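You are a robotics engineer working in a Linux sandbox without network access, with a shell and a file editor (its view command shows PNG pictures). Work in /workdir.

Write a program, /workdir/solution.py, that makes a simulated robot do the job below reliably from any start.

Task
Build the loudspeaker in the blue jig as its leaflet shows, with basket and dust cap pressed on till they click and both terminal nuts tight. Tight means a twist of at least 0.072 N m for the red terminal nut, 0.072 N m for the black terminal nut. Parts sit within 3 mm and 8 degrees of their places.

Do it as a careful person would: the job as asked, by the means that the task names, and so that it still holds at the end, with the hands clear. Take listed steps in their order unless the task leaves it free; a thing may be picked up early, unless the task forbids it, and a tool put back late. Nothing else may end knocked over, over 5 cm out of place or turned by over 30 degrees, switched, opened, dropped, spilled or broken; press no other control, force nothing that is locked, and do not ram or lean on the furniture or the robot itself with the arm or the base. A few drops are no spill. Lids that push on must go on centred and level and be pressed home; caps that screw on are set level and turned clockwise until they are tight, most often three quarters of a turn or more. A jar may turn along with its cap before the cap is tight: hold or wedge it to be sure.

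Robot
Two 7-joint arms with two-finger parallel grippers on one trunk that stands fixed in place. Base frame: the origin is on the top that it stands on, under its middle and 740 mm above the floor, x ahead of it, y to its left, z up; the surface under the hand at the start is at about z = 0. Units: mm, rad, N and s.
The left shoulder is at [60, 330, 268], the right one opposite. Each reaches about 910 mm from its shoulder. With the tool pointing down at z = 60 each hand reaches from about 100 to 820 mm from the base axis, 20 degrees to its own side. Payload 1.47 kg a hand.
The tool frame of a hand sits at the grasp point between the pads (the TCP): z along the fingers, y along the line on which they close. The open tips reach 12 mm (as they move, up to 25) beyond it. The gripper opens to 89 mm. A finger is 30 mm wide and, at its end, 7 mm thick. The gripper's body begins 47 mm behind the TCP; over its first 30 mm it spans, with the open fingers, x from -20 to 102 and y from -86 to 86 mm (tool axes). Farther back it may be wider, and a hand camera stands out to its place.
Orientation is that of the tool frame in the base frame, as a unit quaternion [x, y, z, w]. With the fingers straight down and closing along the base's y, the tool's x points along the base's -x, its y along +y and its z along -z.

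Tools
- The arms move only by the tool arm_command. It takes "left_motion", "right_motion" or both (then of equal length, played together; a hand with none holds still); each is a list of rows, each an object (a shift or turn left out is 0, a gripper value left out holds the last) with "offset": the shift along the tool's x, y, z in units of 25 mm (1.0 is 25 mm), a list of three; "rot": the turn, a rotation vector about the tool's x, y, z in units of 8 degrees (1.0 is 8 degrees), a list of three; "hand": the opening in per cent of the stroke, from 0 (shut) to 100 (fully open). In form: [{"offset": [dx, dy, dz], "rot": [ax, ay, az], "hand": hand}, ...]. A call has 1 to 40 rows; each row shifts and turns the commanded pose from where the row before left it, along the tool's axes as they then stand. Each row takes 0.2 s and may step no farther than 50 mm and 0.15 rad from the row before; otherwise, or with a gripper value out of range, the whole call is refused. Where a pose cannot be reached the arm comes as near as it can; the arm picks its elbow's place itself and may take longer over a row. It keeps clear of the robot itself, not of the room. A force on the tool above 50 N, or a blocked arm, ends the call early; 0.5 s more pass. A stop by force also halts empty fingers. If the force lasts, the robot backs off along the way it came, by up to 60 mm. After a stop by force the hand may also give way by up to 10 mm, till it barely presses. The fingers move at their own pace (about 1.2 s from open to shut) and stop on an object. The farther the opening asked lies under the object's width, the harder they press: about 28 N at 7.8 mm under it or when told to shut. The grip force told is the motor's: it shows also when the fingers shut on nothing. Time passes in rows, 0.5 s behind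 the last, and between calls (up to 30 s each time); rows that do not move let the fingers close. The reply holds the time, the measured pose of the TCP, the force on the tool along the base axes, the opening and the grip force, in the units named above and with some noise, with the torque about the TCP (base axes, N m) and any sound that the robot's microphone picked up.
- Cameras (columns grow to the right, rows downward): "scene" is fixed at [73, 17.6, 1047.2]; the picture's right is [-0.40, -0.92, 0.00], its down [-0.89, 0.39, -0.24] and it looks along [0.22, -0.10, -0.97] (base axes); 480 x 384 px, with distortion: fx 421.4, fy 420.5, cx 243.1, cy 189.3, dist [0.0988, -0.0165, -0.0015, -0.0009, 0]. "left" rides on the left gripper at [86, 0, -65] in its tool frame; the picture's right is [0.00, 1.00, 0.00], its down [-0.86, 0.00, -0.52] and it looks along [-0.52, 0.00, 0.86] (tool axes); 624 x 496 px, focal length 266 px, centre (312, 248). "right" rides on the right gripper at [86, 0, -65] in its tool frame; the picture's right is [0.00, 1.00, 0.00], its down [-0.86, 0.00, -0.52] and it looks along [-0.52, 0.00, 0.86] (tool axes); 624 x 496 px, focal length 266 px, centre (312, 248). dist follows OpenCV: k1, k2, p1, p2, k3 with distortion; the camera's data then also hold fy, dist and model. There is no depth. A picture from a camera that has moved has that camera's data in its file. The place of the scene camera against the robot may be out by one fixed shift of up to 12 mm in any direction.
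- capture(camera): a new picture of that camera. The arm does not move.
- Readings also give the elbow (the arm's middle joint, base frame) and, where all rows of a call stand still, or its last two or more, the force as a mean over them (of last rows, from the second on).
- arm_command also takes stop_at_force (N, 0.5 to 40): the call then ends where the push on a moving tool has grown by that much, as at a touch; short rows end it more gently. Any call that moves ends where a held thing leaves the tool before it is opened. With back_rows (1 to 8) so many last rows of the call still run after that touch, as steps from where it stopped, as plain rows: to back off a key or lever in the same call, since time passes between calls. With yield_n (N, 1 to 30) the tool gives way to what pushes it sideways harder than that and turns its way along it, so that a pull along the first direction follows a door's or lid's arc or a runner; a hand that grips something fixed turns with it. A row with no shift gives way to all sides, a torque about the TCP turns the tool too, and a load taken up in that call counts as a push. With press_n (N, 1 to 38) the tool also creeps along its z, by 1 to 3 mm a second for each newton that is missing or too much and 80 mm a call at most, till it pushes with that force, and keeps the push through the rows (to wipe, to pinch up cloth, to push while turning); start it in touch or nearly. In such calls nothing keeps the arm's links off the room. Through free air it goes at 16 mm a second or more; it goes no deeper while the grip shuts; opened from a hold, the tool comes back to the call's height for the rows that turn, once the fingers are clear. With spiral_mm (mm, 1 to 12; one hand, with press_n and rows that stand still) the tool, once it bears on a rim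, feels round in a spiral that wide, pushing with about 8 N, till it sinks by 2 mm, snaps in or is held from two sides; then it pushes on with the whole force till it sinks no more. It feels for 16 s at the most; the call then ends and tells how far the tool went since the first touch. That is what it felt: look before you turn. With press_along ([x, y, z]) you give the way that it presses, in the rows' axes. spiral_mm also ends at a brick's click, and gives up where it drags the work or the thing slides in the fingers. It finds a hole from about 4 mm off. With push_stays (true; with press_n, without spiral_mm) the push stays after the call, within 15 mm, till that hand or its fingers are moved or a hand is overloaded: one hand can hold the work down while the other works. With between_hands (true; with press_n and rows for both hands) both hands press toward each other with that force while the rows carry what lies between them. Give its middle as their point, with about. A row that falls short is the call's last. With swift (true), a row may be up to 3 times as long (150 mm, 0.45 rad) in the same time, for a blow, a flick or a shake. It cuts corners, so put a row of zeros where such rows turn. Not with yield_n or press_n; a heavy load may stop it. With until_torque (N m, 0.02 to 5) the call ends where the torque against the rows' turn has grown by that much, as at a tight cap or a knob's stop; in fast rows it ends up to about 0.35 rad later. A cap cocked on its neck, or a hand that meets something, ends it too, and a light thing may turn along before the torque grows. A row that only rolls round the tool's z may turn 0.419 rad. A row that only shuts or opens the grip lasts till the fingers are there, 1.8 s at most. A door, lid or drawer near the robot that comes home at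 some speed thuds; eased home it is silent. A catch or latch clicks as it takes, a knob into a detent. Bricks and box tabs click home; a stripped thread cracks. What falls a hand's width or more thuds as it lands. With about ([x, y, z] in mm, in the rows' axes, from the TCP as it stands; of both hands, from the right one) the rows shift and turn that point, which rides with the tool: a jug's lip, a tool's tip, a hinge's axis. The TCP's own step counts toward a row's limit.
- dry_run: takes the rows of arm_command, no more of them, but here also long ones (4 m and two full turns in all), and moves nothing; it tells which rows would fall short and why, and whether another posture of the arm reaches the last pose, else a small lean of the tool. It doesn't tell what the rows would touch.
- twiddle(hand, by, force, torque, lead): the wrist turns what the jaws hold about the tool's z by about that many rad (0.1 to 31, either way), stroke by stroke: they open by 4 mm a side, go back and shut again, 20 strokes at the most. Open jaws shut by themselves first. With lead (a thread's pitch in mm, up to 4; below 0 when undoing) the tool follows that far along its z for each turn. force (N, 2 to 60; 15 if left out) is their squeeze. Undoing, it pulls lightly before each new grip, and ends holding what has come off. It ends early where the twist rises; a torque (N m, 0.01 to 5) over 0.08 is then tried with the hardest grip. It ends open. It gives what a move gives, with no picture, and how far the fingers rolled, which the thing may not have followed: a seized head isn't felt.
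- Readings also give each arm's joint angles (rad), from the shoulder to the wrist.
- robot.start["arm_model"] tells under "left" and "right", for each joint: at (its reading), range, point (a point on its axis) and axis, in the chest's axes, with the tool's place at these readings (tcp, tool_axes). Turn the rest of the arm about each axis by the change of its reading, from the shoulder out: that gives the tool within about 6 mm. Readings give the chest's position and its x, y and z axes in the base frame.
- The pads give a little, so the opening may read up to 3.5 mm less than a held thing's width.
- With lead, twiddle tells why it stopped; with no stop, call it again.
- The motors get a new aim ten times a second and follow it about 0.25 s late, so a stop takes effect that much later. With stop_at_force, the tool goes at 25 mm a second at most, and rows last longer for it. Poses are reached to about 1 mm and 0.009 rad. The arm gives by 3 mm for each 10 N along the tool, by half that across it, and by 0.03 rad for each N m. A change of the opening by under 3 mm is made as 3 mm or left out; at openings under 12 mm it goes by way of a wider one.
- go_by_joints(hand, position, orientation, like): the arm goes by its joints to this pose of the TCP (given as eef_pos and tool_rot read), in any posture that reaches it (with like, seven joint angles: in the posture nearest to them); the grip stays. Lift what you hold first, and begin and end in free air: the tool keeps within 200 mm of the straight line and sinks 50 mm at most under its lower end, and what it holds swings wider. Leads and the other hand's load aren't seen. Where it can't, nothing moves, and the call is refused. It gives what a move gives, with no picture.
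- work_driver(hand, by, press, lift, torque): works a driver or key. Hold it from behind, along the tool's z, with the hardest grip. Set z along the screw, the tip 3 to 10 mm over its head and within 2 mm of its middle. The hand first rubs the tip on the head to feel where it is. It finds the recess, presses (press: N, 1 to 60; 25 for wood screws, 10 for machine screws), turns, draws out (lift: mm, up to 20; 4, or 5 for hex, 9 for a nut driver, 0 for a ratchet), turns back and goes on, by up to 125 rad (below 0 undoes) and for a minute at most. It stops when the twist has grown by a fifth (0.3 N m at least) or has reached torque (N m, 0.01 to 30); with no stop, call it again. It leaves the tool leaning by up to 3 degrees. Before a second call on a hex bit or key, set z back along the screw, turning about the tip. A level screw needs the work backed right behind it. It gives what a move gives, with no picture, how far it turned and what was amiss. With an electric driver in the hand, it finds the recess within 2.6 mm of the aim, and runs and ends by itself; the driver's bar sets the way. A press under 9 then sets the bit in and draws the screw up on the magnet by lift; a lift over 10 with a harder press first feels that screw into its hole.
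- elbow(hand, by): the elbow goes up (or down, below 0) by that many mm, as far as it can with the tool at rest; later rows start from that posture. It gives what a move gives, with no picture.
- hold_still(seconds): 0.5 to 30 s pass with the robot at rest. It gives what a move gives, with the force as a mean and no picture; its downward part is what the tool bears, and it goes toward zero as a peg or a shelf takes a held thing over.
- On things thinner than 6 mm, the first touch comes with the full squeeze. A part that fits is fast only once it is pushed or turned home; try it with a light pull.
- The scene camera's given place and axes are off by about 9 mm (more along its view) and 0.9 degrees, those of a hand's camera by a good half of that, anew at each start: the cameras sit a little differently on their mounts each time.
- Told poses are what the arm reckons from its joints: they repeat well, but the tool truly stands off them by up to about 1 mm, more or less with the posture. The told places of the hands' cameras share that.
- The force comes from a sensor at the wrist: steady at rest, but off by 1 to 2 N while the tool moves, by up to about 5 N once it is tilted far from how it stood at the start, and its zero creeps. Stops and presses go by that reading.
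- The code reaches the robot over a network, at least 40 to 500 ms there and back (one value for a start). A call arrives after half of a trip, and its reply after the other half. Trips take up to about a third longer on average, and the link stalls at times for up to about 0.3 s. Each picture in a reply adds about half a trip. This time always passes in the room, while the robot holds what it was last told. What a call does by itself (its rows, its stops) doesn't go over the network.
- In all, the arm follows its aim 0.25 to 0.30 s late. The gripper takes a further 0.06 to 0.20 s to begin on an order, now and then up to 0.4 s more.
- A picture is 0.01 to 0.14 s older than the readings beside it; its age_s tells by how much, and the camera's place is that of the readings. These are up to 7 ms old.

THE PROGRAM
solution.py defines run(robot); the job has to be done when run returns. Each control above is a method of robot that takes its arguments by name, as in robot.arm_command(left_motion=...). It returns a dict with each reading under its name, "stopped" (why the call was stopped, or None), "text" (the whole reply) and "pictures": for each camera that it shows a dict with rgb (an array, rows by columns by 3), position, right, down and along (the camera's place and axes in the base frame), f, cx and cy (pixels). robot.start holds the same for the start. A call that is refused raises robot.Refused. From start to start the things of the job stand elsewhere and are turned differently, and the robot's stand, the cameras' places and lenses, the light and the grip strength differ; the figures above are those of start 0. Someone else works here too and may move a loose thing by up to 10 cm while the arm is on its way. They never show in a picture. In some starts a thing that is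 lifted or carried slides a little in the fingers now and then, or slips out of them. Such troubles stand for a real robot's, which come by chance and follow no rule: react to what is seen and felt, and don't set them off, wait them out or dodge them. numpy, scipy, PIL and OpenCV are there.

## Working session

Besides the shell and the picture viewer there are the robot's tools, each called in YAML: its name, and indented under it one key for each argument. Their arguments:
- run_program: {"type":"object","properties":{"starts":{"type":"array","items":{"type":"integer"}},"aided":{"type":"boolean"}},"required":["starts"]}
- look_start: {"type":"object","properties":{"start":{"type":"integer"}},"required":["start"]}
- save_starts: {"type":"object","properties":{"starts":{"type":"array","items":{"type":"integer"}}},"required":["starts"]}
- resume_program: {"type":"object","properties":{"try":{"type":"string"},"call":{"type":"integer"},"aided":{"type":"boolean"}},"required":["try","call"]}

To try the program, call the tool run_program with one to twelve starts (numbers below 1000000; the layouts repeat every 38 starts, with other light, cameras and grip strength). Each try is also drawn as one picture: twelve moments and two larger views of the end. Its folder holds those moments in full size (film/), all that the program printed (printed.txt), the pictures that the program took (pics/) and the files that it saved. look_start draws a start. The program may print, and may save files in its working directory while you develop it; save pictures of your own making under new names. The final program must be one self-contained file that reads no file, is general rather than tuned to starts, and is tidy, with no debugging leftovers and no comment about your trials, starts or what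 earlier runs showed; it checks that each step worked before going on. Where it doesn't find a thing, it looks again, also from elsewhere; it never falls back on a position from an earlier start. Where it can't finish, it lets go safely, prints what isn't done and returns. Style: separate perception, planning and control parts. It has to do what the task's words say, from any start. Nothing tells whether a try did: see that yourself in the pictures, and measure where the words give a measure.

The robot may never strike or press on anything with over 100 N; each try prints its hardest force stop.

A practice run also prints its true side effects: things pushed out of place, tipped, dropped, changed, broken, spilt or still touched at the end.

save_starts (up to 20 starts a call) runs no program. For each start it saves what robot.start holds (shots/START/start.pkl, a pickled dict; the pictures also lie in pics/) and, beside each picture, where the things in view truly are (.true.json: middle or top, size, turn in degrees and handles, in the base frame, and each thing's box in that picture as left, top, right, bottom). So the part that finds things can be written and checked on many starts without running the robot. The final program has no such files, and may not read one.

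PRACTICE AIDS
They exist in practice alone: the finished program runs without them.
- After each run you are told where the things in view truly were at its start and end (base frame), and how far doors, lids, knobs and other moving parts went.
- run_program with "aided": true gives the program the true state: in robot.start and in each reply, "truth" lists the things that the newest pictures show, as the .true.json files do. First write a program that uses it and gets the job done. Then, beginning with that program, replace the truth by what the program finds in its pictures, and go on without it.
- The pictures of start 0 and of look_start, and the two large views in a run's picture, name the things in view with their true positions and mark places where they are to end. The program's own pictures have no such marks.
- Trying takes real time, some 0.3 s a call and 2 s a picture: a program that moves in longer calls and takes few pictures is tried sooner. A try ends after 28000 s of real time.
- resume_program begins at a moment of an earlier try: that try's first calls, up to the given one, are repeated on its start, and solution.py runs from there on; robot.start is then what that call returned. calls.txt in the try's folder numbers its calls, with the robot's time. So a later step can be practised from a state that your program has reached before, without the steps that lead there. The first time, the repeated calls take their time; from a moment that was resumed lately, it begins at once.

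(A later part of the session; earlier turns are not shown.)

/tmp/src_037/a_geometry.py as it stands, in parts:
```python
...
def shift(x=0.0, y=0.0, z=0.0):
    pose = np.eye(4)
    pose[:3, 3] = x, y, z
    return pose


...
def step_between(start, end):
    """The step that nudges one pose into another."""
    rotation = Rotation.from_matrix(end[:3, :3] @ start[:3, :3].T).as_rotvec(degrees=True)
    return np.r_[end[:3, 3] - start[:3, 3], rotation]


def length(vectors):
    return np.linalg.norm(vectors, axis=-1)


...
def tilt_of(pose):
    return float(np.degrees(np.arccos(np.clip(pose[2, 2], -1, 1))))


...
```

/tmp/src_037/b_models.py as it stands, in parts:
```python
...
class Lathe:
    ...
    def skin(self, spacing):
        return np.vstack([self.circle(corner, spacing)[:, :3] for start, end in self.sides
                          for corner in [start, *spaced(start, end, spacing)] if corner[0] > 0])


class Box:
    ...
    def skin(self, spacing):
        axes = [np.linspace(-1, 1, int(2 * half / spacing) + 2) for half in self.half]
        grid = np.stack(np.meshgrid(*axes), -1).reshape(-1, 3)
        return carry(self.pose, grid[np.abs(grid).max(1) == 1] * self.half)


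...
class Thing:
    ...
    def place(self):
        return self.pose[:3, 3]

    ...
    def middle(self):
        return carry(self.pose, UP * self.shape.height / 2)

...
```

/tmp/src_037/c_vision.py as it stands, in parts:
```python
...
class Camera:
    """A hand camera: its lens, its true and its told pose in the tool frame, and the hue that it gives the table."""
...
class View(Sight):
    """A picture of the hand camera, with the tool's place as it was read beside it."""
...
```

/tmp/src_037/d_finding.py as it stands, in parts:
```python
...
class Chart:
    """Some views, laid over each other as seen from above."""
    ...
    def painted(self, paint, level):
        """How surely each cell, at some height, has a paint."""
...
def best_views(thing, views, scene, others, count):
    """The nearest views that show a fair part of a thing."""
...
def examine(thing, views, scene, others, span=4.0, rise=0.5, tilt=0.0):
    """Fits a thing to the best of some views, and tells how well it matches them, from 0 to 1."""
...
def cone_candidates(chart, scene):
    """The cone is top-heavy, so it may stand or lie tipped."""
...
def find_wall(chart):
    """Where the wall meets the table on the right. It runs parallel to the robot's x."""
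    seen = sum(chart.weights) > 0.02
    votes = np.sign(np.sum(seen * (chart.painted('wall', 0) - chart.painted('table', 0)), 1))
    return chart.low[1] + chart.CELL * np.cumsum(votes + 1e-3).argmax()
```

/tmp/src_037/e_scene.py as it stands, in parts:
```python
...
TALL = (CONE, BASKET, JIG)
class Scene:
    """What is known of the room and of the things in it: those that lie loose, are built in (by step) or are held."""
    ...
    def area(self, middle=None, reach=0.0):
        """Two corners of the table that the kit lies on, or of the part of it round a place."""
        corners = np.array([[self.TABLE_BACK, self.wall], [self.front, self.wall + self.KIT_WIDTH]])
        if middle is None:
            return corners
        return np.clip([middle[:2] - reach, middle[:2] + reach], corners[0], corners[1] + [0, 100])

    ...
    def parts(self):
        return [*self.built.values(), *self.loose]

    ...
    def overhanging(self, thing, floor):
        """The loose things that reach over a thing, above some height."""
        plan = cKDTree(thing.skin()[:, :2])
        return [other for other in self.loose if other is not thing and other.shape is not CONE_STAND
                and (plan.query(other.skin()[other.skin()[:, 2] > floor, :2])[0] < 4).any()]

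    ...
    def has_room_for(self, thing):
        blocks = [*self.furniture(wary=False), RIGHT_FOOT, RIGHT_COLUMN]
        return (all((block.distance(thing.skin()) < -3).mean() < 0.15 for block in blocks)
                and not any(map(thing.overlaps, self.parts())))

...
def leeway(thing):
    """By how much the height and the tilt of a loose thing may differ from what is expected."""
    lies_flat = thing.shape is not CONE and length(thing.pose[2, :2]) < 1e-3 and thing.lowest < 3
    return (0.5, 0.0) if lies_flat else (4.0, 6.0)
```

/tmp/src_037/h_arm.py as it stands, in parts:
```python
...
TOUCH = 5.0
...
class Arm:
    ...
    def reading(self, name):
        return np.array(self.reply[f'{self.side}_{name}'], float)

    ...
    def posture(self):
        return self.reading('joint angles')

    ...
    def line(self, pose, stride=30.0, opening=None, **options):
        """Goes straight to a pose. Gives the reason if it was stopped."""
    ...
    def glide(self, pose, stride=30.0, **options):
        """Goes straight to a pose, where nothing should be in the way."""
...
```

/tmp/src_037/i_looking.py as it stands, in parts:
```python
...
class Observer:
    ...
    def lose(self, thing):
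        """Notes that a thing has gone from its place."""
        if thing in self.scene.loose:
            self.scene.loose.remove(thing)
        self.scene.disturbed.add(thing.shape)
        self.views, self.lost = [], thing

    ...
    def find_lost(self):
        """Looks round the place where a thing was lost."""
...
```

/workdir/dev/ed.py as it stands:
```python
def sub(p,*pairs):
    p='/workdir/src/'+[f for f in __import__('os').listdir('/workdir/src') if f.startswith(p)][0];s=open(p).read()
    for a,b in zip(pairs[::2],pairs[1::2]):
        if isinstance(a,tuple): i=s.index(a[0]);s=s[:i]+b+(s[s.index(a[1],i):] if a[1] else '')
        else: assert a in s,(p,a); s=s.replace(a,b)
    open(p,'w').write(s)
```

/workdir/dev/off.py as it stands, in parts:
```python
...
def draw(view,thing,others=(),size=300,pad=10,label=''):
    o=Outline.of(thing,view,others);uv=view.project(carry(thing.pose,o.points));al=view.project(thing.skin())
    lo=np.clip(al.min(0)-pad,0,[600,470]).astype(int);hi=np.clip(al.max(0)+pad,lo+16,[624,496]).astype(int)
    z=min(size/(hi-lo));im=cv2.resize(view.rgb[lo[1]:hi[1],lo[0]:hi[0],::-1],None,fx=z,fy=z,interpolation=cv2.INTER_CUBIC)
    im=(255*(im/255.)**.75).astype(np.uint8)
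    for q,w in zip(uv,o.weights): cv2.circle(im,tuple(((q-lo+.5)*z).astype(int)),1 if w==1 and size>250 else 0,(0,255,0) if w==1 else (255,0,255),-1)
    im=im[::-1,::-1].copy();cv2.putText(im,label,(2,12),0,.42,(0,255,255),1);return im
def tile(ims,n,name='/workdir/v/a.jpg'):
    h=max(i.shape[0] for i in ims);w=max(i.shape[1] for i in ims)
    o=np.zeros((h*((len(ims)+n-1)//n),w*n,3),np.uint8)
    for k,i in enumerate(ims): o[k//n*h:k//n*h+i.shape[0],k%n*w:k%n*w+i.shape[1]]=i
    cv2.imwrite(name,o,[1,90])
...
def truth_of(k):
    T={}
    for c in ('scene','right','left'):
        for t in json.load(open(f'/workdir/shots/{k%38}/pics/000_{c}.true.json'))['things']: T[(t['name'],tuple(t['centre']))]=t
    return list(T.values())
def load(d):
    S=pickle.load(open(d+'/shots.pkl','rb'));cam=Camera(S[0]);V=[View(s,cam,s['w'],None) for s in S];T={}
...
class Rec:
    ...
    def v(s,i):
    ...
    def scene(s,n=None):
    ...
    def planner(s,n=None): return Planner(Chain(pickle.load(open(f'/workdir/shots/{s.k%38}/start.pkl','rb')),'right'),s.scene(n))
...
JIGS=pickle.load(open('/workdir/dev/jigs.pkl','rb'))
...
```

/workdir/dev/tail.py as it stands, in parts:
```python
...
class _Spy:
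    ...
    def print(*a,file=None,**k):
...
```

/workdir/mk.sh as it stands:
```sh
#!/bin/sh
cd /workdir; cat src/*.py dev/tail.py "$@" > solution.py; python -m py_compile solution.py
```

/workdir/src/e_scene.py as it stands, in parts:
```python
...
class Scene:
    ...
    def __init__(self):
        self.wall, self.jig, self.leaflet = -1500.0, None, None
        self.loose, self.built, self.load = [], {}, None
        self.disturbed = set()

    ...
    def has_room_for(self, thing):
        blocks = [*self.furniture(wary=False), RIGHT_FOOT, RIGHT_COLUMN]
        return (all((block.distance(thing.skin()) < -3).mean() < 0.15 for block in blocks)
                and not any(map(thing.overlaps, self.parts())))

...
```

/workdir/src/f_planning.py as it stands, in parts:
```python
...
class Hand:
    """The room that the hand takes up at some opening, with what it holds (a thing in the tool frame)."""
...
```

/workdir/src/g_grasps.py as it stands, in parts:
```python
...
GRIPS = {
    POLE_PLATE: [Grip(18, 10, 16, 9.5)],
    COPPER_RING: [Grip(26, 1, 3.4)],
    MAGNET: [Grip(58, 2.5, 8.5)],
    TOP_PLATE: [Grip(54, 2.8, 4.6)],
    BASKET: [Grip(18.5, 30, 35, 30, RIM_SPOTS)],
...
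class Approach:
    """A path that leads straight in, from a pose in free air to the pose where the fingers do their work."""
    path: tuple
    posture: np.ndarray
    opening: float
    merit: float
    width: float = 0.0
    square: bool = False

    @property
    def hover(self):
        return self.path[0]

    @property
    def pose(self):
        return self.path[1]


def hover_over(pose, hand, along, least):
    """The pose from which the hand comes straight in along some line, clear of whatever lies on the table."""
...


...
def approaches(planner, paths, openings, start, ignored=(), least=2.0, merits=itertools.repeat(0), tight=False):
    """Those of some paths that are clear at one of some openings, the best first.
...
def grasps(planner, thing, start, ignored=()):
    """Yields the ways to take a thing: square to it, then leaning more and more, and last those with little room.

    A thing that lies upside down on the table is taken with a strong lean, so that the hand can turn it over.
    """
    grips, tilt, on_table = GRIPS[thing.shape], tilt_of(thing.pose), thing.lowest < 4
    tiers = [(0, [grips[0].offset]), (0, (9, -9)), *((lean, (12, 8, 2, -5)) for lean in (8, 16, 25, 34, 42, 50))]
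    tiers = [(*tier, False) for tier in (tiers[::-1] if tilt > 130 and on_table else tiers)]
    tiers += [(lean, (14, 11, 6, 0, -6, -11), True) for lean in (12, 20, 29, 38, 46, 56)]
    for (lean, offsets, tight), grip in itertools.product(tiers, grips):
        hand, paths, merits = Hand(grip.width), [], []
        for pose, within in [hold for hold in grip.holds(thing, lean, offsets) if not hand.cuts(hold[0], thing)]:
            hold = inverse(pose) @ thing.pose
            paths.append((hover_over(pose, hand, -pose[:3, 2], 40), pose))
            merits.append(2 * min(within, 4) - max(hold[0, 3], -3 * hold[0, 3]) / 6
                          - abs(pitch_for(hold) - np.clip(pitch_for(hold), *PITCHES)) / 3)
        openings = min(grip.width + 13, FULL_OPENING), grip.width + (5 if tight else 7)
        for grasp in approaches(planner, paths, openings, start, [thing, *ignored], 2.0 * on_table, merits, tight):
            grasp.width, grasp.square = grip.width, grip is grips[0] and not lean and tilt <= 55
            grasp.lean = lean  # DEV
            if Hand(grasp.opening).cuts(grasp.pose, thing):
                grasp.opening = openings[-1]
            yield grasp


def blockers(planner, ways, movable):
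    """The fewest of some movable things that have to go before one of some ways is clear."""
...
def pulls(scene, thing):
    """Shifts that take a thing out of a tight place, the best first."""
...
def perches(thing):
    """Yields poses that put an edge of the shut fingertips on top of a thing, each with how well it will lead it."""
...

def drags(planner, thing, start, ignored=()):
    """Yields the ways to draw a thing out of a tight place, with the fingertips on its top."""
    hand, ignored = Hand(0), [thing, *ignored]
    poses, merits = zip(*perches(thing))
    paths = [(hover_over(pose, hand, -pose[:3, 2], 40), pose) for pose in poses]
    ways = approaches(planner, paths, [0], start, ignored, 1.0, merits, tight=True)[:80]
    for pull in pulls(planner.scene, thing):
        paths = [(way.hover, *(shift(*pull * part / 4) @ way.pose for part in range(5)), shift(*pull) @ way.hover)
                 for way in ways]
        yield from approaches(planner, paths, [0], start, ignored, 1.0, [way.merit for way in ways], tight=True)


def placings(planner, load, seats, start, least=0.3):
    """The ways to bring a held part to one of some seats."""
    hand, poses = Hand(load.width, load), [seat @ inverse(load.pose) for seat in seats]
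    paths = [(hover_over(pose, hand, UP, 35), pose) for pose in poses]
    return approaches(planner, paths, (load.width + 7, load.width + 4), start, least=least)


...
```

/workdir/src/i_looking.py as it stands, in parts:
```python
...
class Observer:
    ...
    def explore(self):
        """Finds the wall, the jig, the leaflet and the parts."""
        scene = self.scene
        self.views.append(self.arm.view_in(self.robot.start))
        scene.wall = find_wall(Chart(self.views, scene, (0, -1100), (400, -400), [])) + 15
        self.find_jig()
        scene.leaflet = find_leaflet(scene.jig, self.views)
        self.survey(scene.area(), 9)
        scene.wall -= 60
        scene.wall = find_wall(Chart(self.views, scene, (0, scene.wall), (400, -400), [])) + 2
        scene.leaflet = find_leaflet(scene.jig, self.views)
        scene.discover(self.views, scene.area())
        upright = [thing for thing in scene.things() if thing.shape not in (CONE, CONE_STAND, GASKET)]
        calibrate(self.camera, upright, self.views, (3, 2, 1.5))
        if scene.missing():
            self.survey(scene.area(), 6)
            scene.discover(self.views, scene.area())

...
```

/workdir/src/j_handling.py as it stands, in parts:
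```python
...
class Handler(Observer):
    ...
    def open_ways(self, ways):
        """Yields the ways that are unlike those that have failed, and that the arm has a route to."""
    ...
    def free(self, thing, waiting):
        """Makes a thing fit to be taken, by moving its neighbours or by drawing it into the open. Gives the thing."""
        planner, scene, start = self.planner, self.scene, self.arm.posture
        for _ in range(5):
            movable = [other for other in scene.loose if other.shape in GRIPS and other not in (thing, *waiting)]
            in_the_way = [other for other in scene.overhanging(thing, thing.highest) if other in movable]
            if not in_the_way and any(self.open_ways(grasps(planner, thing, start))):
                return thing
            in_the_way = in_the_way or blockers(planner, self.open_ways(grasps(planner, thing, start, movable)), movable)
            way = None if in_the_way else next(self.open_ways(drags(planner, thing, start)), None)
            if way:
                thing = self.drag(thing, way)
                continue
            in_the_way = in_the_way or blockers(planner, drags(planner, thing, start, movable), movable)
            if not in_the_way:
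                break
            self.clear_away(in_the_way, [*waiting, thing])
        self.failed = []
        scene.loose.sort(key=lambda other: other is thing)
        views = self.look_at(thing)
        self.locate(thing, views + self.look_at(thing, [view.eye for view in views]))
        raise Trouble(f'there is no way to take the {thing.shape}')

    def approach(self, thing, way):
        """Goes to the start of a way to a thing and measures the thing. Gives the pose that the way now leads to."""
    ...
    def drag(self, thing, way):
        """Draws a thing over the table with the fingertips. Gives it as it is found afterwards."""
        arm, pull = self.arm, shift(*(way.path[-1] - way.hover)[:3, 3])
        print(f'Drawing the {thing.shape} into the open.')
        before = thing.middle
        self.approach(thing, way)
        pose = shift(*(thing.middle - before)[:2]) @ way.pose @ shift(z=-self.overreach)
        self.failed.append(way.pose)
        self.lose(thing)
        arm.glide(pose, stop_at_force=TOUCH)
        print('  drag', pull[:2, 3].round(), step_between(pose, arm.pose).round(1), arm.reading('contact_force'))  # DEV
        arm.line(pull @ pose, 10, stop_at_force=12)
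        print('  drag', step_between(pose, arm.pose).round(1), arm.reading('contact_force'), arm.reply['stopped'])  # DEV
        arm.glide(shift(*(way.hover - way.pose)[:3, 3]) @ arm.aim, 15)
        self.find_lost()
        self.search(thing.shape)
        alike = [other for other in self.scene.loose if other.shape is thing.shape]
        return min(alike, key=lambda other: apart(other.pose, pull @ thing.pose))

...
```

```bash
cd /workdir && python - <<'EOF'
exec(open('/workdir/dev/ed.py').read())
sub('g_', ('def drags(', 'def placings('), '''def drags(planner, thing, start, ignored=()):
    """Yields the ways to draw a low thing out of a tight place, with the fingertips on its top."""
    hand, ignored, shifts = Hand(0), [thing, *ignored], pulls(planner.scene, thing)
    if thing.shape in TALL or not shifts:
        return
    poses, merits = zip(*perches(thing))
    paths = [(hover_over(pose, hand, -pose[:3, 2], 40), pose) for pose in poses]
    ways = approaches(planner, paths, [0], start, ignored, 1.0, merits, tight=True)[:80]
    for pull in shifts:
        paths = [(way.hover, *(shift(*pull * part / 4) @ way.pose for part in range(5)), shift(*pull) @ way.hover)
                 for way in ways]
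        yield from approaches(planner, paths, [0], start, ignored, 1.0, [way.merit for way in ways], tight=True)


''', "    square: bool = False\n", "    square: bool = False\n    easy: bool = False\n",
"            grasp.lean = lean  # DEV\n", "            grasp.easy = grip is grips[0] and lean < 30 and not tight and abs(grasp.posture[0]) < 1.9\n            grasp.lean = lean  # DEV\n")
sub('j_', ("        for _ in range(5):\n            movable", "            if not in_the_way:\n                break"), '''        for attempt in range(6):
            movable = [other for other in scene.loose if other.shape in GRIPS and other not in (thing, *waiting)]
            in_the_way = [other for other in scene.overhanging(thing, thing.highest) if other in movable]
            if not in_the_way:
                grasp = next(self.open_ways(grasps(planner, thing, start)), None)
                will_do = grasp and (grasp.easy or attempt > 3)
                drag = None if will_do else next(self.open_ways(drags(planner, thing, start)), None)
                if drag:
                    thing = self.drag(thing, drag)
                    continue
                if grasp:
                    return thing
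                in_the_way = (blockers(planner, self.open_ways(grasps(planner, thing, start, movable)), movable)
                              or blockers(planner, drags(planner, thing, start, movable), movable))
''', ("        print(f'Drawing the", "        self.find_lost()\n        self.search"), '''        pose = self.approach(thing, way)
        if length(step_between(way.pose, pose)[3:]) > 4:
            return thing
        print(f'Drawing the {thing.shape} into the open.')
        self.failed.append(way.pose)
        self.lose(thing)
        arm.glide(shift(z=6) @ pose, stop_at_force=TOUCH)
        if arm.line(shift(z=-3) @ pose, 0.5, stop_at_force=3):
            arm.line(shift(z=-1) @ arm.aim)
            print('  drag', pull[:2, 3].round(), pose[:3, 1:3].T.round(1).tolist(), step_between(pose, arm.pose).round(1), arm.reading('contact_force'))  # DEV
            arm.line(pull @ arm.aim, 4, stop_at_force=12)
        print('  drag', step_between(pose, arm.pose).round(1), arm.reading('contact_force'), arm.reply['stopped'])  # DEV
        arm.line(shift(z=5) @ arm.aim)
        arm.glide(shift(*(way.hover - way.pose)[:3, 3]) @ arm.aim, 15)
''')
EOF
cat src/d_*.py | sed -n 1,251p
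```

```text
# ======================================================================================
# Perception: finding things by their paints and outlines
# ======================================================================================

# For each paint: the least and the most that it is bluer, greener and brighter than the table.
PAINTS = {
    'table': ((-0.04, -0.03, -0.6), (0.04, 0.03, 0.3)),
    'wall': ((0.2, -0.1, -2.0), (0.45, 0.1, 2.0)),
    'paper': ((0.1, -0.05, -0.4), (0.2, 0.02, 0.8)),
    'black': ((0.08, -0.08, -3.0), (0.32, 0.02, -0.46)),
    'grey': ((0.09, -0.04, -0.55), (0.18, 0.02, 0.06)),
    'steel': ((0.17, -0.06, -0.35), (0.38, 0.02, 0.9)),
    'blue': ((0.46, -0.05, -0.6), (0.8, 0.06, 0.3)),
    'red': ((-2.0, -2.0, -1.2), (-0.35, -0.22, 0.2)),
    'copper': ((-1.4, -0.12, -1.3), (-0.25, 0.1, 0.2)),
    'amber': ((-2.0, 0.12, -1.2), (-0.55, 0.4, 0.2)),
    'brass': ((-0.5, 0.08, -0.6), (-0.05, 0.24, 0.7)),
    'wood': ((-0.5, -0.03, -0.6), (-0.2, 0.1, 0.2)),
}
GOOD_MATCH, FAINT_MATCH = 0.55, 0.35


def likeness(tints, paint):
    low, high = np.float32(PAINTS[paint])
    beyond = (tints - np.clip(tints, low, high)) * np.float32([28, 28, 9])
    return np.exp(-np.einsum('...i,...i', beyond, beyond))


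def paint_match(thing, views, others=()):
    """The share of a thing's surface that has the right paint in the views."""
    points, matches = thing.shape.skin[::len(thing.shape.skin) // 90 + 1], []
    for view in views:
        seen = points[unhidden(view, carry(thing.pose, points), others)]
        if len(seen):
            paints = thing.shape.trace(carry(inverse(thing.pose), view.eye), seen)[0]
            tints = sample(view.tints, view.project(carry(thing.pose, seen)))
            matches += [likeness(tints[paints == paint], paint) for paint in set(paints) - {''}]
    return float(np.concatenate(matches).mean()) if matches else 0.0


class Chart:
    """Some views, laid over each other as seen from above."""

    CELL, COARSE = 1.5, 4

    def __init__(self, views, scene, low, high, hiders):
        self.low, counts = np.array(low, float), np.ceil(np.subtract(high, low) / self.CELL / self.COARSE).astype(int)
        self.size = tuple(counts * self.COARSE)
        spots = np.insert(self.low + (grid(*map(range, counts)) + 0.4) * self.CELL * self.COARSE, 2, 7.0, axis=1)
        self.views, self.weights = views, []
        for view in views:
            seen = scene.in_sight(view, spots)
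            seen[seen] = unhidden(view, spots[seen], hiders)
            weight = seen * np.minimum(300 / length(spots - view.eye), 1) ** 4
            self.weights.append(cv2.resize(np.float32(weight).reshape(counts).T, self.size))

    def painted(self, paint, level):
        """How surely each cell, at some height, has a paint."""
        total = 0
        for view, weight in zip(self.views, self.weights):
            if weight.any():
                frame = (inverse(view.pose) @ shift(*self.low, level))[:3, [0, 1, 3]] * [self.CELL, self.CELL, 1]
                frame[:2] = frame[:2] * view.camera.focal + np.outer(view.camera.centre, frame[2])
                total += weight * cv2.warpPerspective(likeness(view.tints, paint), frame, self.size,
                                                      flags=cv2.WARP_INVERSE_MAP | cv2.INTER_LINEAR)
        return total / (sum(self.weights) + np.float32(0.05))

    def candidates(self, shape, count):
        """The upright poses at which the chart looks most like a shape."""
        steps = np.arange(-int(shape.radius / self.CELL) - 5, int(shape.radius / self.CELL) + 6) * self.CELL
        paints, depths = (values.reshape(len(steps), -1).T for values in shape.trace(1e5 * UP, grid(steps, steps, [0])))
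        level, layers = 1e5 - np.median(depths[paints != '']), []
        for paint in [paint for paint in set(shape.skin_paints) if (paints == paint).sum() > 0.1 * (paints != '').sum()]:
            inside = paints == paint
            around = ndimage.binary_dilation(inside, iterations=5) & ~inside
            layers.append((self.painted(paint, level), np.float32(inside / inside.sum() - around / around.sum())))
        yaws = [0] if shape.round else range(0, 360, 9)
        spins = [cv2.getRotationMatrix2D((len(steps) // 2,) * 2, -yaw, 1) for yaw in yaws]
        scores = np.array([np.mean([cv2.filter2D(layer, -1, cv2.warpAffine(pattern, spin, pattern.shape),
                                                 borderType=cv2.BORDER_CONSTANT)
                                    for layer, pattern in layers], 0) for spin in spins])
        return [Thing(shape, flat(*place, 0, yaws[scores[:, row, column].argmax()]))
                for place, row, column in self.peaks(scores.max(0), 0.15)[:count]]

    def peaks(self, scores, least):
        cells = np.argwhere((scores >= ndimage.maximum_filter(scores, 15)) & (scores > least))
        return [(self.low + self.CELL * cell[::-1], *cell) for cell in sorted(cells, key=lambda cell: -scores[tuple(cell)])]


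def best_views(thing, views, scene, others, count):
    """The nearest views that show a fair part of a thing."""
    points = thing.skin()[::len(thing.shape.skin) // 16]
    views = sorted(views, key=lambda view: length(view.eye - thing.middle))
    shown = (view for view in views if scene.in_sight(view, points).mean() > 0.6
             and unhidden(view, points, others).mean() > 0.5)
    return list(itertools.islice(shown, count))


def sketch(view, things):
    """For every fourth pixel of a view: the paint that some things put there, and how far off it is."""
    rows, columns = (range(2, size, 4) for size in view.tints.shape[:2])
    rays = view.rays(grid(rows, columns)[:, ::-1] - 0.5)
    paints, depths = np.full(len(rays), '', 'U8'), 1e4 * view.shows(view.eye + 400 * rays, 3)
    for thing in things:
        near, back = np.flatnonzero(thing.may_meet(view.eye, rays)), inverse(thing.pose)
        if len(near):
            paint, depth = thing.shape.trace(carry(back, view.eye), carry(back, view.eye + rays[near]))
            ahead = depth < depths[near]
            paints[near[ahead]], depths[near[ahead]] = paint[ahead], depth[ahead]
    return paints.reshape(len(rows), -1), np.float32(depths).reshape(len(rows), -1)


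class Traces:
    """What some views show of some paints, apart from what some known things account for."""

    def __init__(self, paints, views, known=()):
        self.views, self.layers = views, {paint: [] for paint in paints}
        for view in views:
            (drawn, depths), size = sketch(view, known), view.tints.shape[1::-1]
            for paint in paints:
                unexplained = cv2.resize(np.float32(~ndimage.binary_dilation(drawn == paint)), size)
                votes = np.minimum(likeness(view.tints, paint) - 0.5, unexplained / 2)
                self.layers[paint].append(np.dstack([votes, cv2.resize(depths, size, interpolation=cv2.INTER_NEAREST)]))

    def at(self, paint, points):
        """How far the views speak for (up to 0.5) or against something of a paint at some points."""
        total = 0
        for view, layer in zip(self.views, self.layers[paint]):
            votes, depths = np.moveaxis(sample(layer, view.project(points)), -1, 0)
            total += votes * (length(points - view.eye) < depths + 2)
        return total / len(self.views)


def paint_search(thing, traces, spread, groups):
    """Shifts and turns a thing until groups of its points, each with a paint and a weight, best meet the traces."""
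    groups = [(paint, carry(thing.pose, points) - thing.middle, weight) for paint, points, weight in groups]
    random, mean, scatter = np.random.default_rng(0), np.zeros(6), np.diag(np.square(spread, dtype=float))
    for _ in range(14):
        steps = random.multivariate_normal(mean, scatter, 300)
        turns = np.swapaxes(Rotation.from_rotvec(steps[:, 3:], degrees=True).as_matrix(), 1, 2)
        scores = sum(weight * traces.at(paint, thing.middle + steps[:, None, :3] + points @ turns).sum(1)
                     for paint, points, weight in groups)
        best = steps[np.argsort(-scores)[:30]]
        mean, scatter = best.mean(0), 0.3 * scatter + 0.8 * np.cov(best.T)
    return Thing(thing.shape, shift(*thing.middle + mean[:3]) @ turn(*mean[3:]) @ shift(*-thing.middle) @ thing.pose)


def examine(thing, views, scene, others, span=4.0, rise=0.5, tilt=0.0):
    """Fits a thing to the best of some views, and tells how well it matches them, from 0 to 1."""
    views = best_views(thing, views, scene, others, 5)
    if tilt:
        thing, span = refine(thing, views, others, span, rise, tilt, (10, 7, 5, 4, 3))[0], 0
    thing, support = refine(thing, views, others, span, rise, tilt)
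    return thing, support * min(1.0, paint_match(thing, views, others) / 0.55)


def plausibility(thing, match, views, others):
    """Weighs a match by the thing's creases and by its height over the table, which tell its two faces apart."""
    creases = [outline.support(thing.pose, Outline.CREASE_WEIGHT) for outline in outlines_of(thing, views, others)]
    return 2 * match + 0.6 * sum(creases) / max(len(creases), 1) - 0.1 * abs(min(thing.lowest, 3))


def sliding(held, view):
    """Fits a held thing to a view. Gives it, and how far it has moved across the line of sight."""
    level, support = refine(held, [view], (), 0, 0.1, 0, (2, 1.5, 1.5))
    fitted = best_of([(held, GOOD_MATCH), (level, support + 0.08),
                      refine(held, [view], (), 6, 3, 4, (8, 5, 3, 2, 1.5, 1.5)),
                      refine(held, [view], (), 12, 3, 4, (4, 3, 2, 1.5))])[0]
    return fitted, np.median(length(np.cross(fitted.skin() - held.skin(), unit(held.skin() - view.eye))))


def cone_candidates(chart, scene):
    """The cone is top-heavy, so it may stand or lie tipped."""
    inside, outside = (np.vstack([radius * toward(np.arange(0.0, 360, 15)) + 45 * UP for radius in radii])
                       for radii in ((35, 46, 53), (59, 66)))
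    blots = cv2.GaussianBlur(chart.painted('black', 38), (0, 0), 18, borderType=cv2.BORDER_CONSTANT)
    for place, _, _ in chart.peaks(blots, 0.15)[:3]:
        cone = Thing(CONE, flat(*place, 3))
        views = best_views(cone, chart.views, scene, (), 8)
        if views:
            yield paint_search(cone, Traces(['black'], views), (15, 15, 0.5, 30, 30, 0),
                               [('black', inside, 1), ('black', outside, -1)])


def resting_poses(thing):
    """A thing as it seems to lie; and standing on its rim, if it may have rolled there."""
    rolled = thing.shape in WHEELS and abs(thing.pose[2, 2]) < 0.87 and thing.lowest < 5
    return [thing, thing.on_rim()][:1 + rolled]


def stray_candidates(shape, views, scene, area):
    """Poses in which a part may lie that has fallen: any way up, on the table or on other things."""
    paints = [paint for paint, _ in Counter(shape.skin_paints).most_common()]
    traces, sparse = Traces(paints, views, scene.things()), slice(None, None, len(shape.skin) // 90 + 1)
    groups = [(paint, shape.skin[sparse][shape.skin_paints[sparse] == paint], 1) for paint in paints]
    axes = [np.arange(low, high, 4.0) for low, high in (*area.T, (3, 100))]
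    spots = grid(*axes).reshape(*map(len, axes), 3)
    votes = np.maximum([traces.at(paints[0], slab) for slab in spots], 0) ** 2
    blots = ndimage.gaussian_filter(votes, np.array([1, 1, 0.4]) * shape.radius / 5)
    cells = np.argwhere((blots >= ndimage.maximum_filter(blots, 7)) & (blots > 0.1 * blots.max()))
    leans = [(0, 0)] + [(lean, yaw) for lean in (60, 120) for yaw in (lean, lean + 120, lean + 240)] + [(180, 0)]
    for cell in sorted(cells, key=lambda cell: -blots[tuple(cell)])[:3]:
        for lean, yaw in leans if shape.round else itertools.product((0, 60), range(0, 360, 72)):
            pose = flat(*spots[tuple(cell)], yaw) @ turn(y=lean) @ shift(z=-shape.height / 2)
            spread = [3 + shape.radius / 6] * 3 + [25] * 3
            yield from resting_poses(paint_search(Thing(shape, pose), traces, spread, groups))


def find_jig(views, scene, area):
    """The jig, or None. The camera's mount is not known well yet, so each view is matched by itself."""
    guesses = [thing for view in views for thing in Chart([view], scene, *area, []).candidates(JIG, 1)]
    guesses += [Thing(JIG, thing.pose @ JIG_REVERSED) for thing in guesses]
    fits = max(([examine(guess, [view], scene, (), 14) for view in views] for guess in guesses),
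               key=lambda fits: sum(match for _, match in fits), default=[])
    return best_of(fits)[0] if sum(match for _, match in fits) > 1.3 else None


def calibrate_on_jig(camera, jig, close_views, views):
    """Calibrates the camera on the jig, taken either way round. Gives the jig, or None if neither way fits."""
    fits = [(0.6, None, CAMERA_MOUNT)]
    for pose in (jig.pose, jig.pose @ JIG_REVERSED) if len(outlines_of(jig, close_views, least=0.5)) > 2 else ():
        camera.mount, guess = CAMERA_MOUNT, Thing(JIG, pose)
        calibrate(camera, [guess], close_views, (24, 20, 16, 12, 8, 5, 3, 2))
        calibrate(camera, [guess], views, (6, 4, 3, 2, 1.5))
        fits.append((refine(guess, close_views)[1], guess, camera.mount))
    print('  jig', [round(fit[0], 2) for fit in fits])  # DEV
    _, jig, camera.mount = max(fits, key=lambda fit: fit[0])
    return jig


def find_leaflet(jig, views):
    """The leaflet stands propped up behind the jig."""
    leaflet = Thing(LEAFLET, shift(jig.place[0] + 160, jig.place[1]))
    sheet = grid(range(-45, 260, 18), range(-279, 280, 18), [0])
    depths = np.minimum(sheet[:, 0], 210 - np.abs(sheet[:, 1]))
    inside, outside = (carry(turn(y=-54), sheet[chosen]) for chosen in ((depths > 0) & (depths < 45), depths < 0))
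    outside[:, 2] = np.maximum(outside[:, 2], 0)
    facing = [view for view in views if (view.eye - leaflet.place) @ turn(y=-54)[:3, 2] > 120]
    facing = sorted(facing, key=lambda view: -view.shows(inside).sum())[:6]
    leaflet = paint_search(leaflet, Traces(['paper'], facing), (40, 60, 0, 0, 0, 4),
                           [('paper', inside, 1), ('paper', outside[::2], -1)])
    return refine(leaflet, facing, span=5)[0]


def find_wall(chart):
    """Where the wall meets the table on the right. It runs parallel to the robot's x."""
    seen = sum(chart.weights) > 0.02
    votes = np.sign(np.sum(seen * (chart.painted('wall', 0) - chart.painted('table', 0)), 1))
    return chart.low[1] + chart.CELL * np.cumsum(votes + 1e-3).argmax()
```

```bash
cd /workdir && grep -n "open_ways\|def drag\|will_do" src/*.py | head -20; ./pr 034_start100 150 | grep -n -i -E "cone|prepared" | head -20; cat > /tmp/c.py <<'EOF'
exec(open('/workdir/dev/off.py').read())
r=Rec('034_start100');print([t for t in truth_of(100) if 'cone' in t['name']])
V=r.V(range(0,23));sc=r.scene(100);sc.loose=[]
ch=Chart(V,sc,*sc.area(),[]);ims=[]
for c in cone_candidates(ch,sc):
    f,m=examine(c,V,sc,[],4,*leeway(c));bv=best_views(f,V,sc,(),5)
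    print(c.place.round(),round(tilt_of(c.pose)),'->',f.place.round(),f.middle.round(),round(tilt_of(f.pose)),round(f.lowest,1),round(m,2),sc.has_room_for(f),[v.index for v in bv],f.skin()[:,1].min())
    ims+=[draw(v,f,size=250,pad=25,label=str(v.index)) for v in bv[:4]]
tile(ims,4)
EOF
python /tmp/c.py
```

```text
src/g_grasps.py:244:def drags(planner, thing, start, ignored=()):
src/j_handling.py:63:    def open_ways(self, ways):
src/j_handling.py:76:        for way in itertools.islice(self.open_ways(ways), 6):
src/j_handling.py:92:                grasp = next(self.open_ways(grasps(planner, thing, start)), None)
src/j_handling.py:93:                will_do = grasp and (grasp.easy or attempt > 3)
src/j_handling.py:94:                drag = None if will_do else next(self.open_ways(drags(planner, thing, start)), None)
src/j_handling.py:100:                in_the_way = (blockers(planner, self.open_ways(grasps(planner, thing, start, movable)), movable)
src/j_handling.py:122:    def drag(self, thing, way):
src/j_handling.py:146:        options = self.open_ways(grasps(self.planner, thing, self.arm.posture))
8:found cone stand [441 -430 1.] 0 0.96
18:prepared [cone] 0.5 [0.5 -0.4 0.2] [1.6 4.3 -2.7 0.3 0 0]
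140:--- cone 1044.2 546
141:found cone [590 368 -21.] 30 0.59
142:locate cone [0 0 0 0 0 0.] [589.8 367.6 -20.7] 0.0
143:Trouble: there is no way to take the cone.
144:--- cone 1118.1 575
145:locate cone [0 0 0 0 0 0.] [589.8 367.6 -20.7] 0.0
146:Trouble: there is no way to take the cone.
147:--- cone 1150.0 577
148:locate cone [0 0 0 0 0 0.] [589.8 367.6 -20.7] 0.0
149:Trouble: there is no way to take the cone.
150:--- cone 1181.8 579
151:locate cone [0 0 0 0 0 0.] [589.8 367.6 -20.7] 0.0
152:Trouble: there is no way to take the cone.
153:--- cone 1213.7 581
154:locate cone [0 0 0 0 0 0.] [589.8 367.6 -20.7] 0.0
155:Trouble: there is no way to take the cone.
156:--- cone 1245.5 583
157:locate cone [0 0 0 0 0 0.] [589.8 367.6 -20.7] 0.0
[{'name': 'speaker cone', 'centre': [372.0, -473.0, 25.0], 'size': [112.0, 112.0, 48.0], 'yaw': -65.0, 'tilt': 44, 'foot_top_z': [-38.0, 88.0]}]
[ 389. -467.    8.] 44 -> [ 389. -468.    6.] [ 373. -473.   23.] 45 -2.2 0.95 False [0, 5, 21, 16, 6] -532.417745424894
[131. 124.  13.] 56 -> [128. 131.  10.] [146. 137.  24.] 56 -11.6 0.05 True [15, 10, 19, 11, 18] 89.57714629356767
```

View /workdir/v/a.jpg

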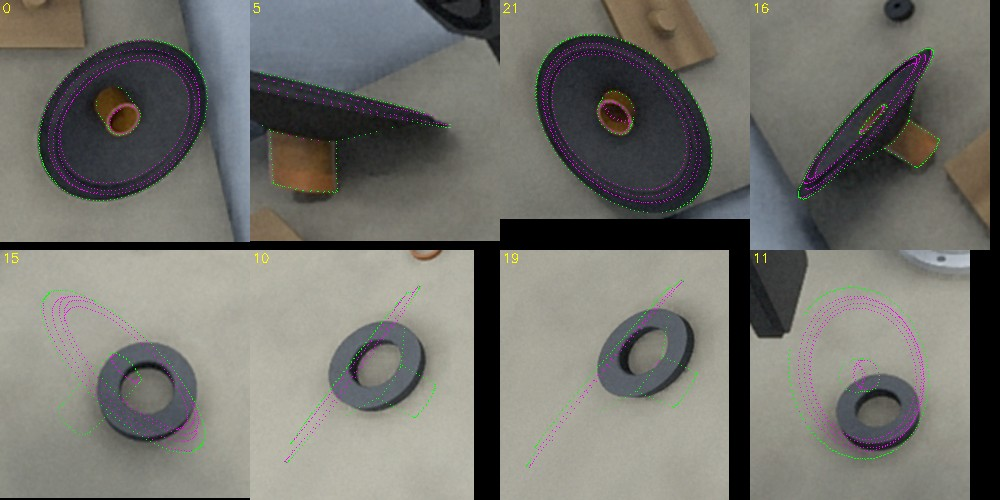

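```bash
cd /workdir && cat > /tmp/c.py <<'EOF'
exec(open('/workdir/dev/off.py').read())
for d in sorted(glob.glob('/workdir/runs/0[23]*/rec.pkl')):
    r=Rec(d.split('/')[-2]);w=[]
    for n in sorted(r.states):
        x=round(r.states[n]['wall'])
        if x>-1400 and x not in w: w.append(x)
    if len(w)>1: print(r.d.split('/')[-1][4:],w-(np.ravel(JIGS[r.k%38])[1]-360).round(),end='; ')
r=Rec('034_start100');V=r.V(range(0,17));sc=r.scene(100);sc.wall=-600
ims=[]
for vs,lo in ((V[:1],-700),(V,-700)):
    sc.wall=lo;ch=Chart(vs,sc,(0,lo),(400,-400),[]);ims.append((255*np.dstack([ch.painted('wall',0),ch.painted('table',0),.3*(sum(ch.weights)>.02)])).astype(np.uint8));print(find_wall(ch))
ims.append(cv2.resize(V[0].rgb[::-1,::-1,::-1],None,fx=.45,fy=.45));tile(ims,3)
EOF
python /tmp/c.py
```

```text
Traceback (most recent call last):
  File "/tmp/c.py", line 3, in <module>
    r=Rec(d.split('/')[-2]);w=[]
  File "<string>", line 42, in __init__
IndexError: list index out of range
```

View /workdir/v/a.jpg

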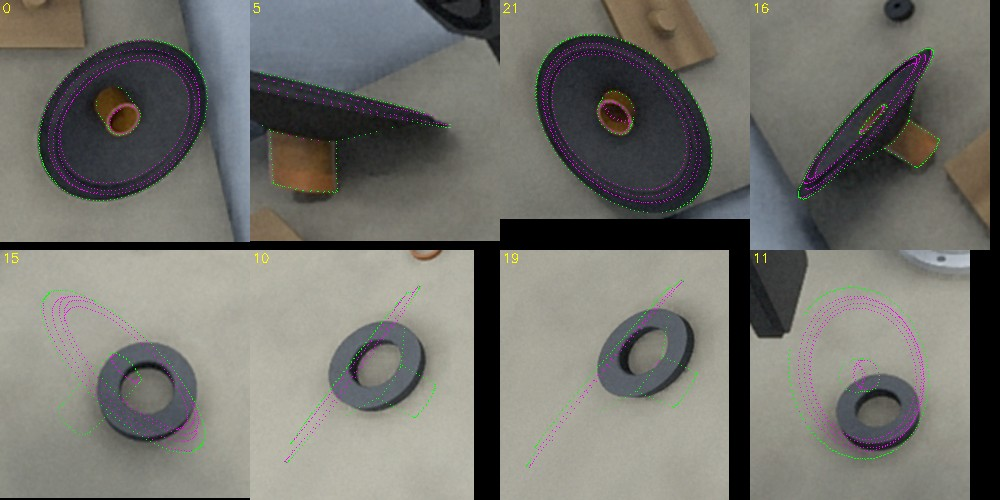

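```bash
cd /workdir && sed -i "s#runs/0\[23\]\*/rec.pkl')):#runs/0[23]*/rec.pkl')):\n    if d.split('/')[-2][:3] not in ('022','025','028','031','034'): continue#" /tmp/c.py && python /tmp/c.py
```

```text
start0 [16  1]; start2 [19  3]; start3 [15  2]; start5 [11  0]; start6 [9 1]; start7 [7 2]; start39 [16  3]; start42 [17  3]; start44 [19  4]; start50 [12  1]; start51 [22  3]; start57 [21  3]; start39 [16  3]; start42 [17  3]; start51 [22  3]; start77 [17  1]; start78 [19  3]; start79 [17  1]; start80 [10  1]; start81 [7 1]; start83 [11  1]; start84 [21  3]; start85 [13  2]; start86 [15  3]; start87 [5 0]; start90 [13  3]; start91 [19  1]; start92 [14  3]; start100 [114  56]; start101 [13  3]; start83 [11  1]; start92 [14  3]; start93 [13  1]; start94 [14  3]; start96 [9 0]; start97 [19  1]; start98 [13  3]; start99 [14  1]; -443.5
-544.0
```

View /workdir/v/a.jpg

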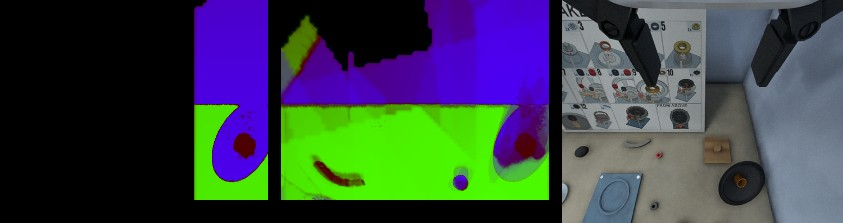

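```bash
cd /workdir && cat > /tmp/c.py <<'EOF'
exec(open('/workdir/dev/off.py').read())
def fw(chart,k):
    seen = sum(chart.weights) > 0.02
    votes = np.sign(np.sum(seen * (chart.painted('wall', 0) - k*chart.painted('table', 0)), 1))
    return chart.low[1] + chart.CELL * np.cumsum(votes + 1e-3).argmax()
R={}
for f in glob.glob('/workdir/shots/*/start.pkl'):
    k=int(f.split('/')[-2]);s=pickle.load(open(f,'rb'));p=s['pictures']['right'];cam=Camera(p);v=View(p,cam,88.9,np.array(s['right_eef_pos']));w=np.ravel(JIGS[k%38])[1]-360
    for X in (400,500,600):
        ch=Chart([v],Scene(),(0,-1100),(X,-400),[])
        for m in (1,3,6): R.setdefault((X,m),[]).append((round(fw(ch,m)-w),k))
for k,v in R.items(): v.sort();print(k,len(v),v[:3],v[-4:])
R={}
for d in sorted(glob.glob('/workdir/runs/03[14]*/rec.pkl')):
    r=Rec(d.split('/')[-2]);V=r.V(range(17));sc=r.scene(30);w=np.ravel(JIGS[r.k%38])[1]-360;sc.wall-=150
    for X in (400,500):
        ch=Chart(V,sc,(0,sc.wall),(X,-400),[])
        for m in (1,3,6): R.setdefault((X,m),[]).append((round(fw(ch,m)-w),r.k))
for k,v in R.items(): v.sort();print(k,len(v),v[:3],v[-4:])
EOF
python /tmp/c.py
```

```text
(400, 1) 78 [(-12, 20), (-12, 456789), (-10, 108)] [(96, 31), (96, 113), (96, 161803), (99, 100)]
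(400, 3) 78 [(-12, 20), (-12, 456789), (-10, 30)] [(10, 29877), (10, 31415), (96, 113), (96, 161803)]
(400, 6) 78 [(-12, 20), (-12, 456789), (-10, 30)] [(10, 29877), (10, 31415), (94, 113), (94, 161803)]
(500, 1) 78 [(-12, 20), (-12, 456789), (-10, 108)] [(8, 116), (10, 29877), (10, 31415), (96, 113)]
(500, 3) 78 [(-13, 456789), (-12, 20), (-10, 108)] [(6, 114), (8, 116), (9, 29877), (10, 31415)]
(500, 6) 78 [(-13, 456789), (-12, 20), (-12, 108)] [(6, 114), (6, 116), (9, 29877), (10, 31415)]
(600, 1) 78 [(-12, 20), (-12, 456789), (-10, 108)] [(7, 114), (8, 116), (10, 29877), (10, 31415)]
(600, 3) 78 [(-13, 456789), (-12, 20), (-10, 108)] [(7, 114), (8, 116), (9, 29877), (10, 31415)]
(600, 6) 78 [(-13, 456789), (-12, 20), (-12, 108)] [(6, 114), (6, 116), (9, 29877), (10, 31415)]
(400, 1) 18 [(-2, 83), (-2, 87), (-2, 96)] [(1, 101), (2, 83), (2, 93), (2, 97)]
(400, 3) 18 [(-2, 83), (-2, 87), (-2, 96)] [(0, 97), (0, 100), (1, 101), (2, 83)]
(400, 6) 18 [(-2, 83), (-2, 87), (-2, 96)] [(0, 97), (0, 100), (1, 101), (2, 83)]
(500, 1) 18 [(-2, 83), (-2, 87), (-2, 96)] [(1, 86), (1, 93), (1, 101), (2, 83)]
(500, 3) 18 [(-2, 83), (-2, 87), (-2, 96)] [(0, 97), (0, 100), (1, 101), (2, 83)]
(500, 6) 18 [(-2, 83), (-2, 87), (-2, 96)] [(0, 97), (0, 100), (1, 101), (2, 83)]
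```

```bash
cd /workdir && python - <<'EOF'
exec(open('/workdir/dev/ed.py').read())
sub('d_', ('def find_wall', None), '''def find_wall(views, scene):
    """Where the wall meets the table on the right. It runs parallel to the robot's x."""
    chart = Chart(views, scene, (0, scene.wall), (600, -400), [])
    seen = sum(chart.weights) > 0.02
    votes = np.sign(np.sum(seen * (chart.painted('wall', 0) - 3 * chart.painted('table', 0)), 1))
    return chart.low[1] + chart.CELL * np.cumsum(votes + 1e-3).argmax()


''')
sub('i_', "find_wall(Chart(self.views, scene, (0, -1100), (400, -400), [])) + 15", "find_wall(self.views, scene) + 15",
"        scene.wall -= 60\n", "        scene.wall -= 150\n",
"find_wall(Chart(self.views, scene, (0, scene.wall), (400, -400), [])) + 2", "find_wall(self.views, scene) + 2")
sub('e_', "-1500.0, None, None", "-1100.0, None, None", "                and not any(map(thing.overlaps, self.parts())))", "                and thing.lowest > -9 and not any(map(thing.overlaps, self.parts())))")
EOF
cat > /tmp/c.py <<'EOF'
exec(open('/workdir/dev/off.py').read())
R=[]
for f in glob.glob('/workdir/shots/*/start.pkl'):
    k=int(f.split('/')[-2]);s=pickle.load(open(f,'rb'));p=s['pictures']['right'];cam=Camera(p);v=View(p,cam,88.9,np.array(s['right_eef_pos']));w=np.ravel(JIGS[k%38])[1]-360
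    R.append(find_wall([v],Scene())-w)
print(min(R),max(R));R=[]
for d in sorted(glob.glob('/workdir/runs/03[14]*/rec.pkl')):
    r=Rec(d.split('/')[-2]);V=r.V(range(17));sc=r.scene(50);w=np.ravel(JIGS[r.k%38])[1]-360;sc.wall-=150;R.append(find_wall(V,sc)-w)
print(min(R),max(R))
EOF
python /tmp/c.py; ./mk.sh
```

```text
-13.0 10.0
-2.0 1.5
```

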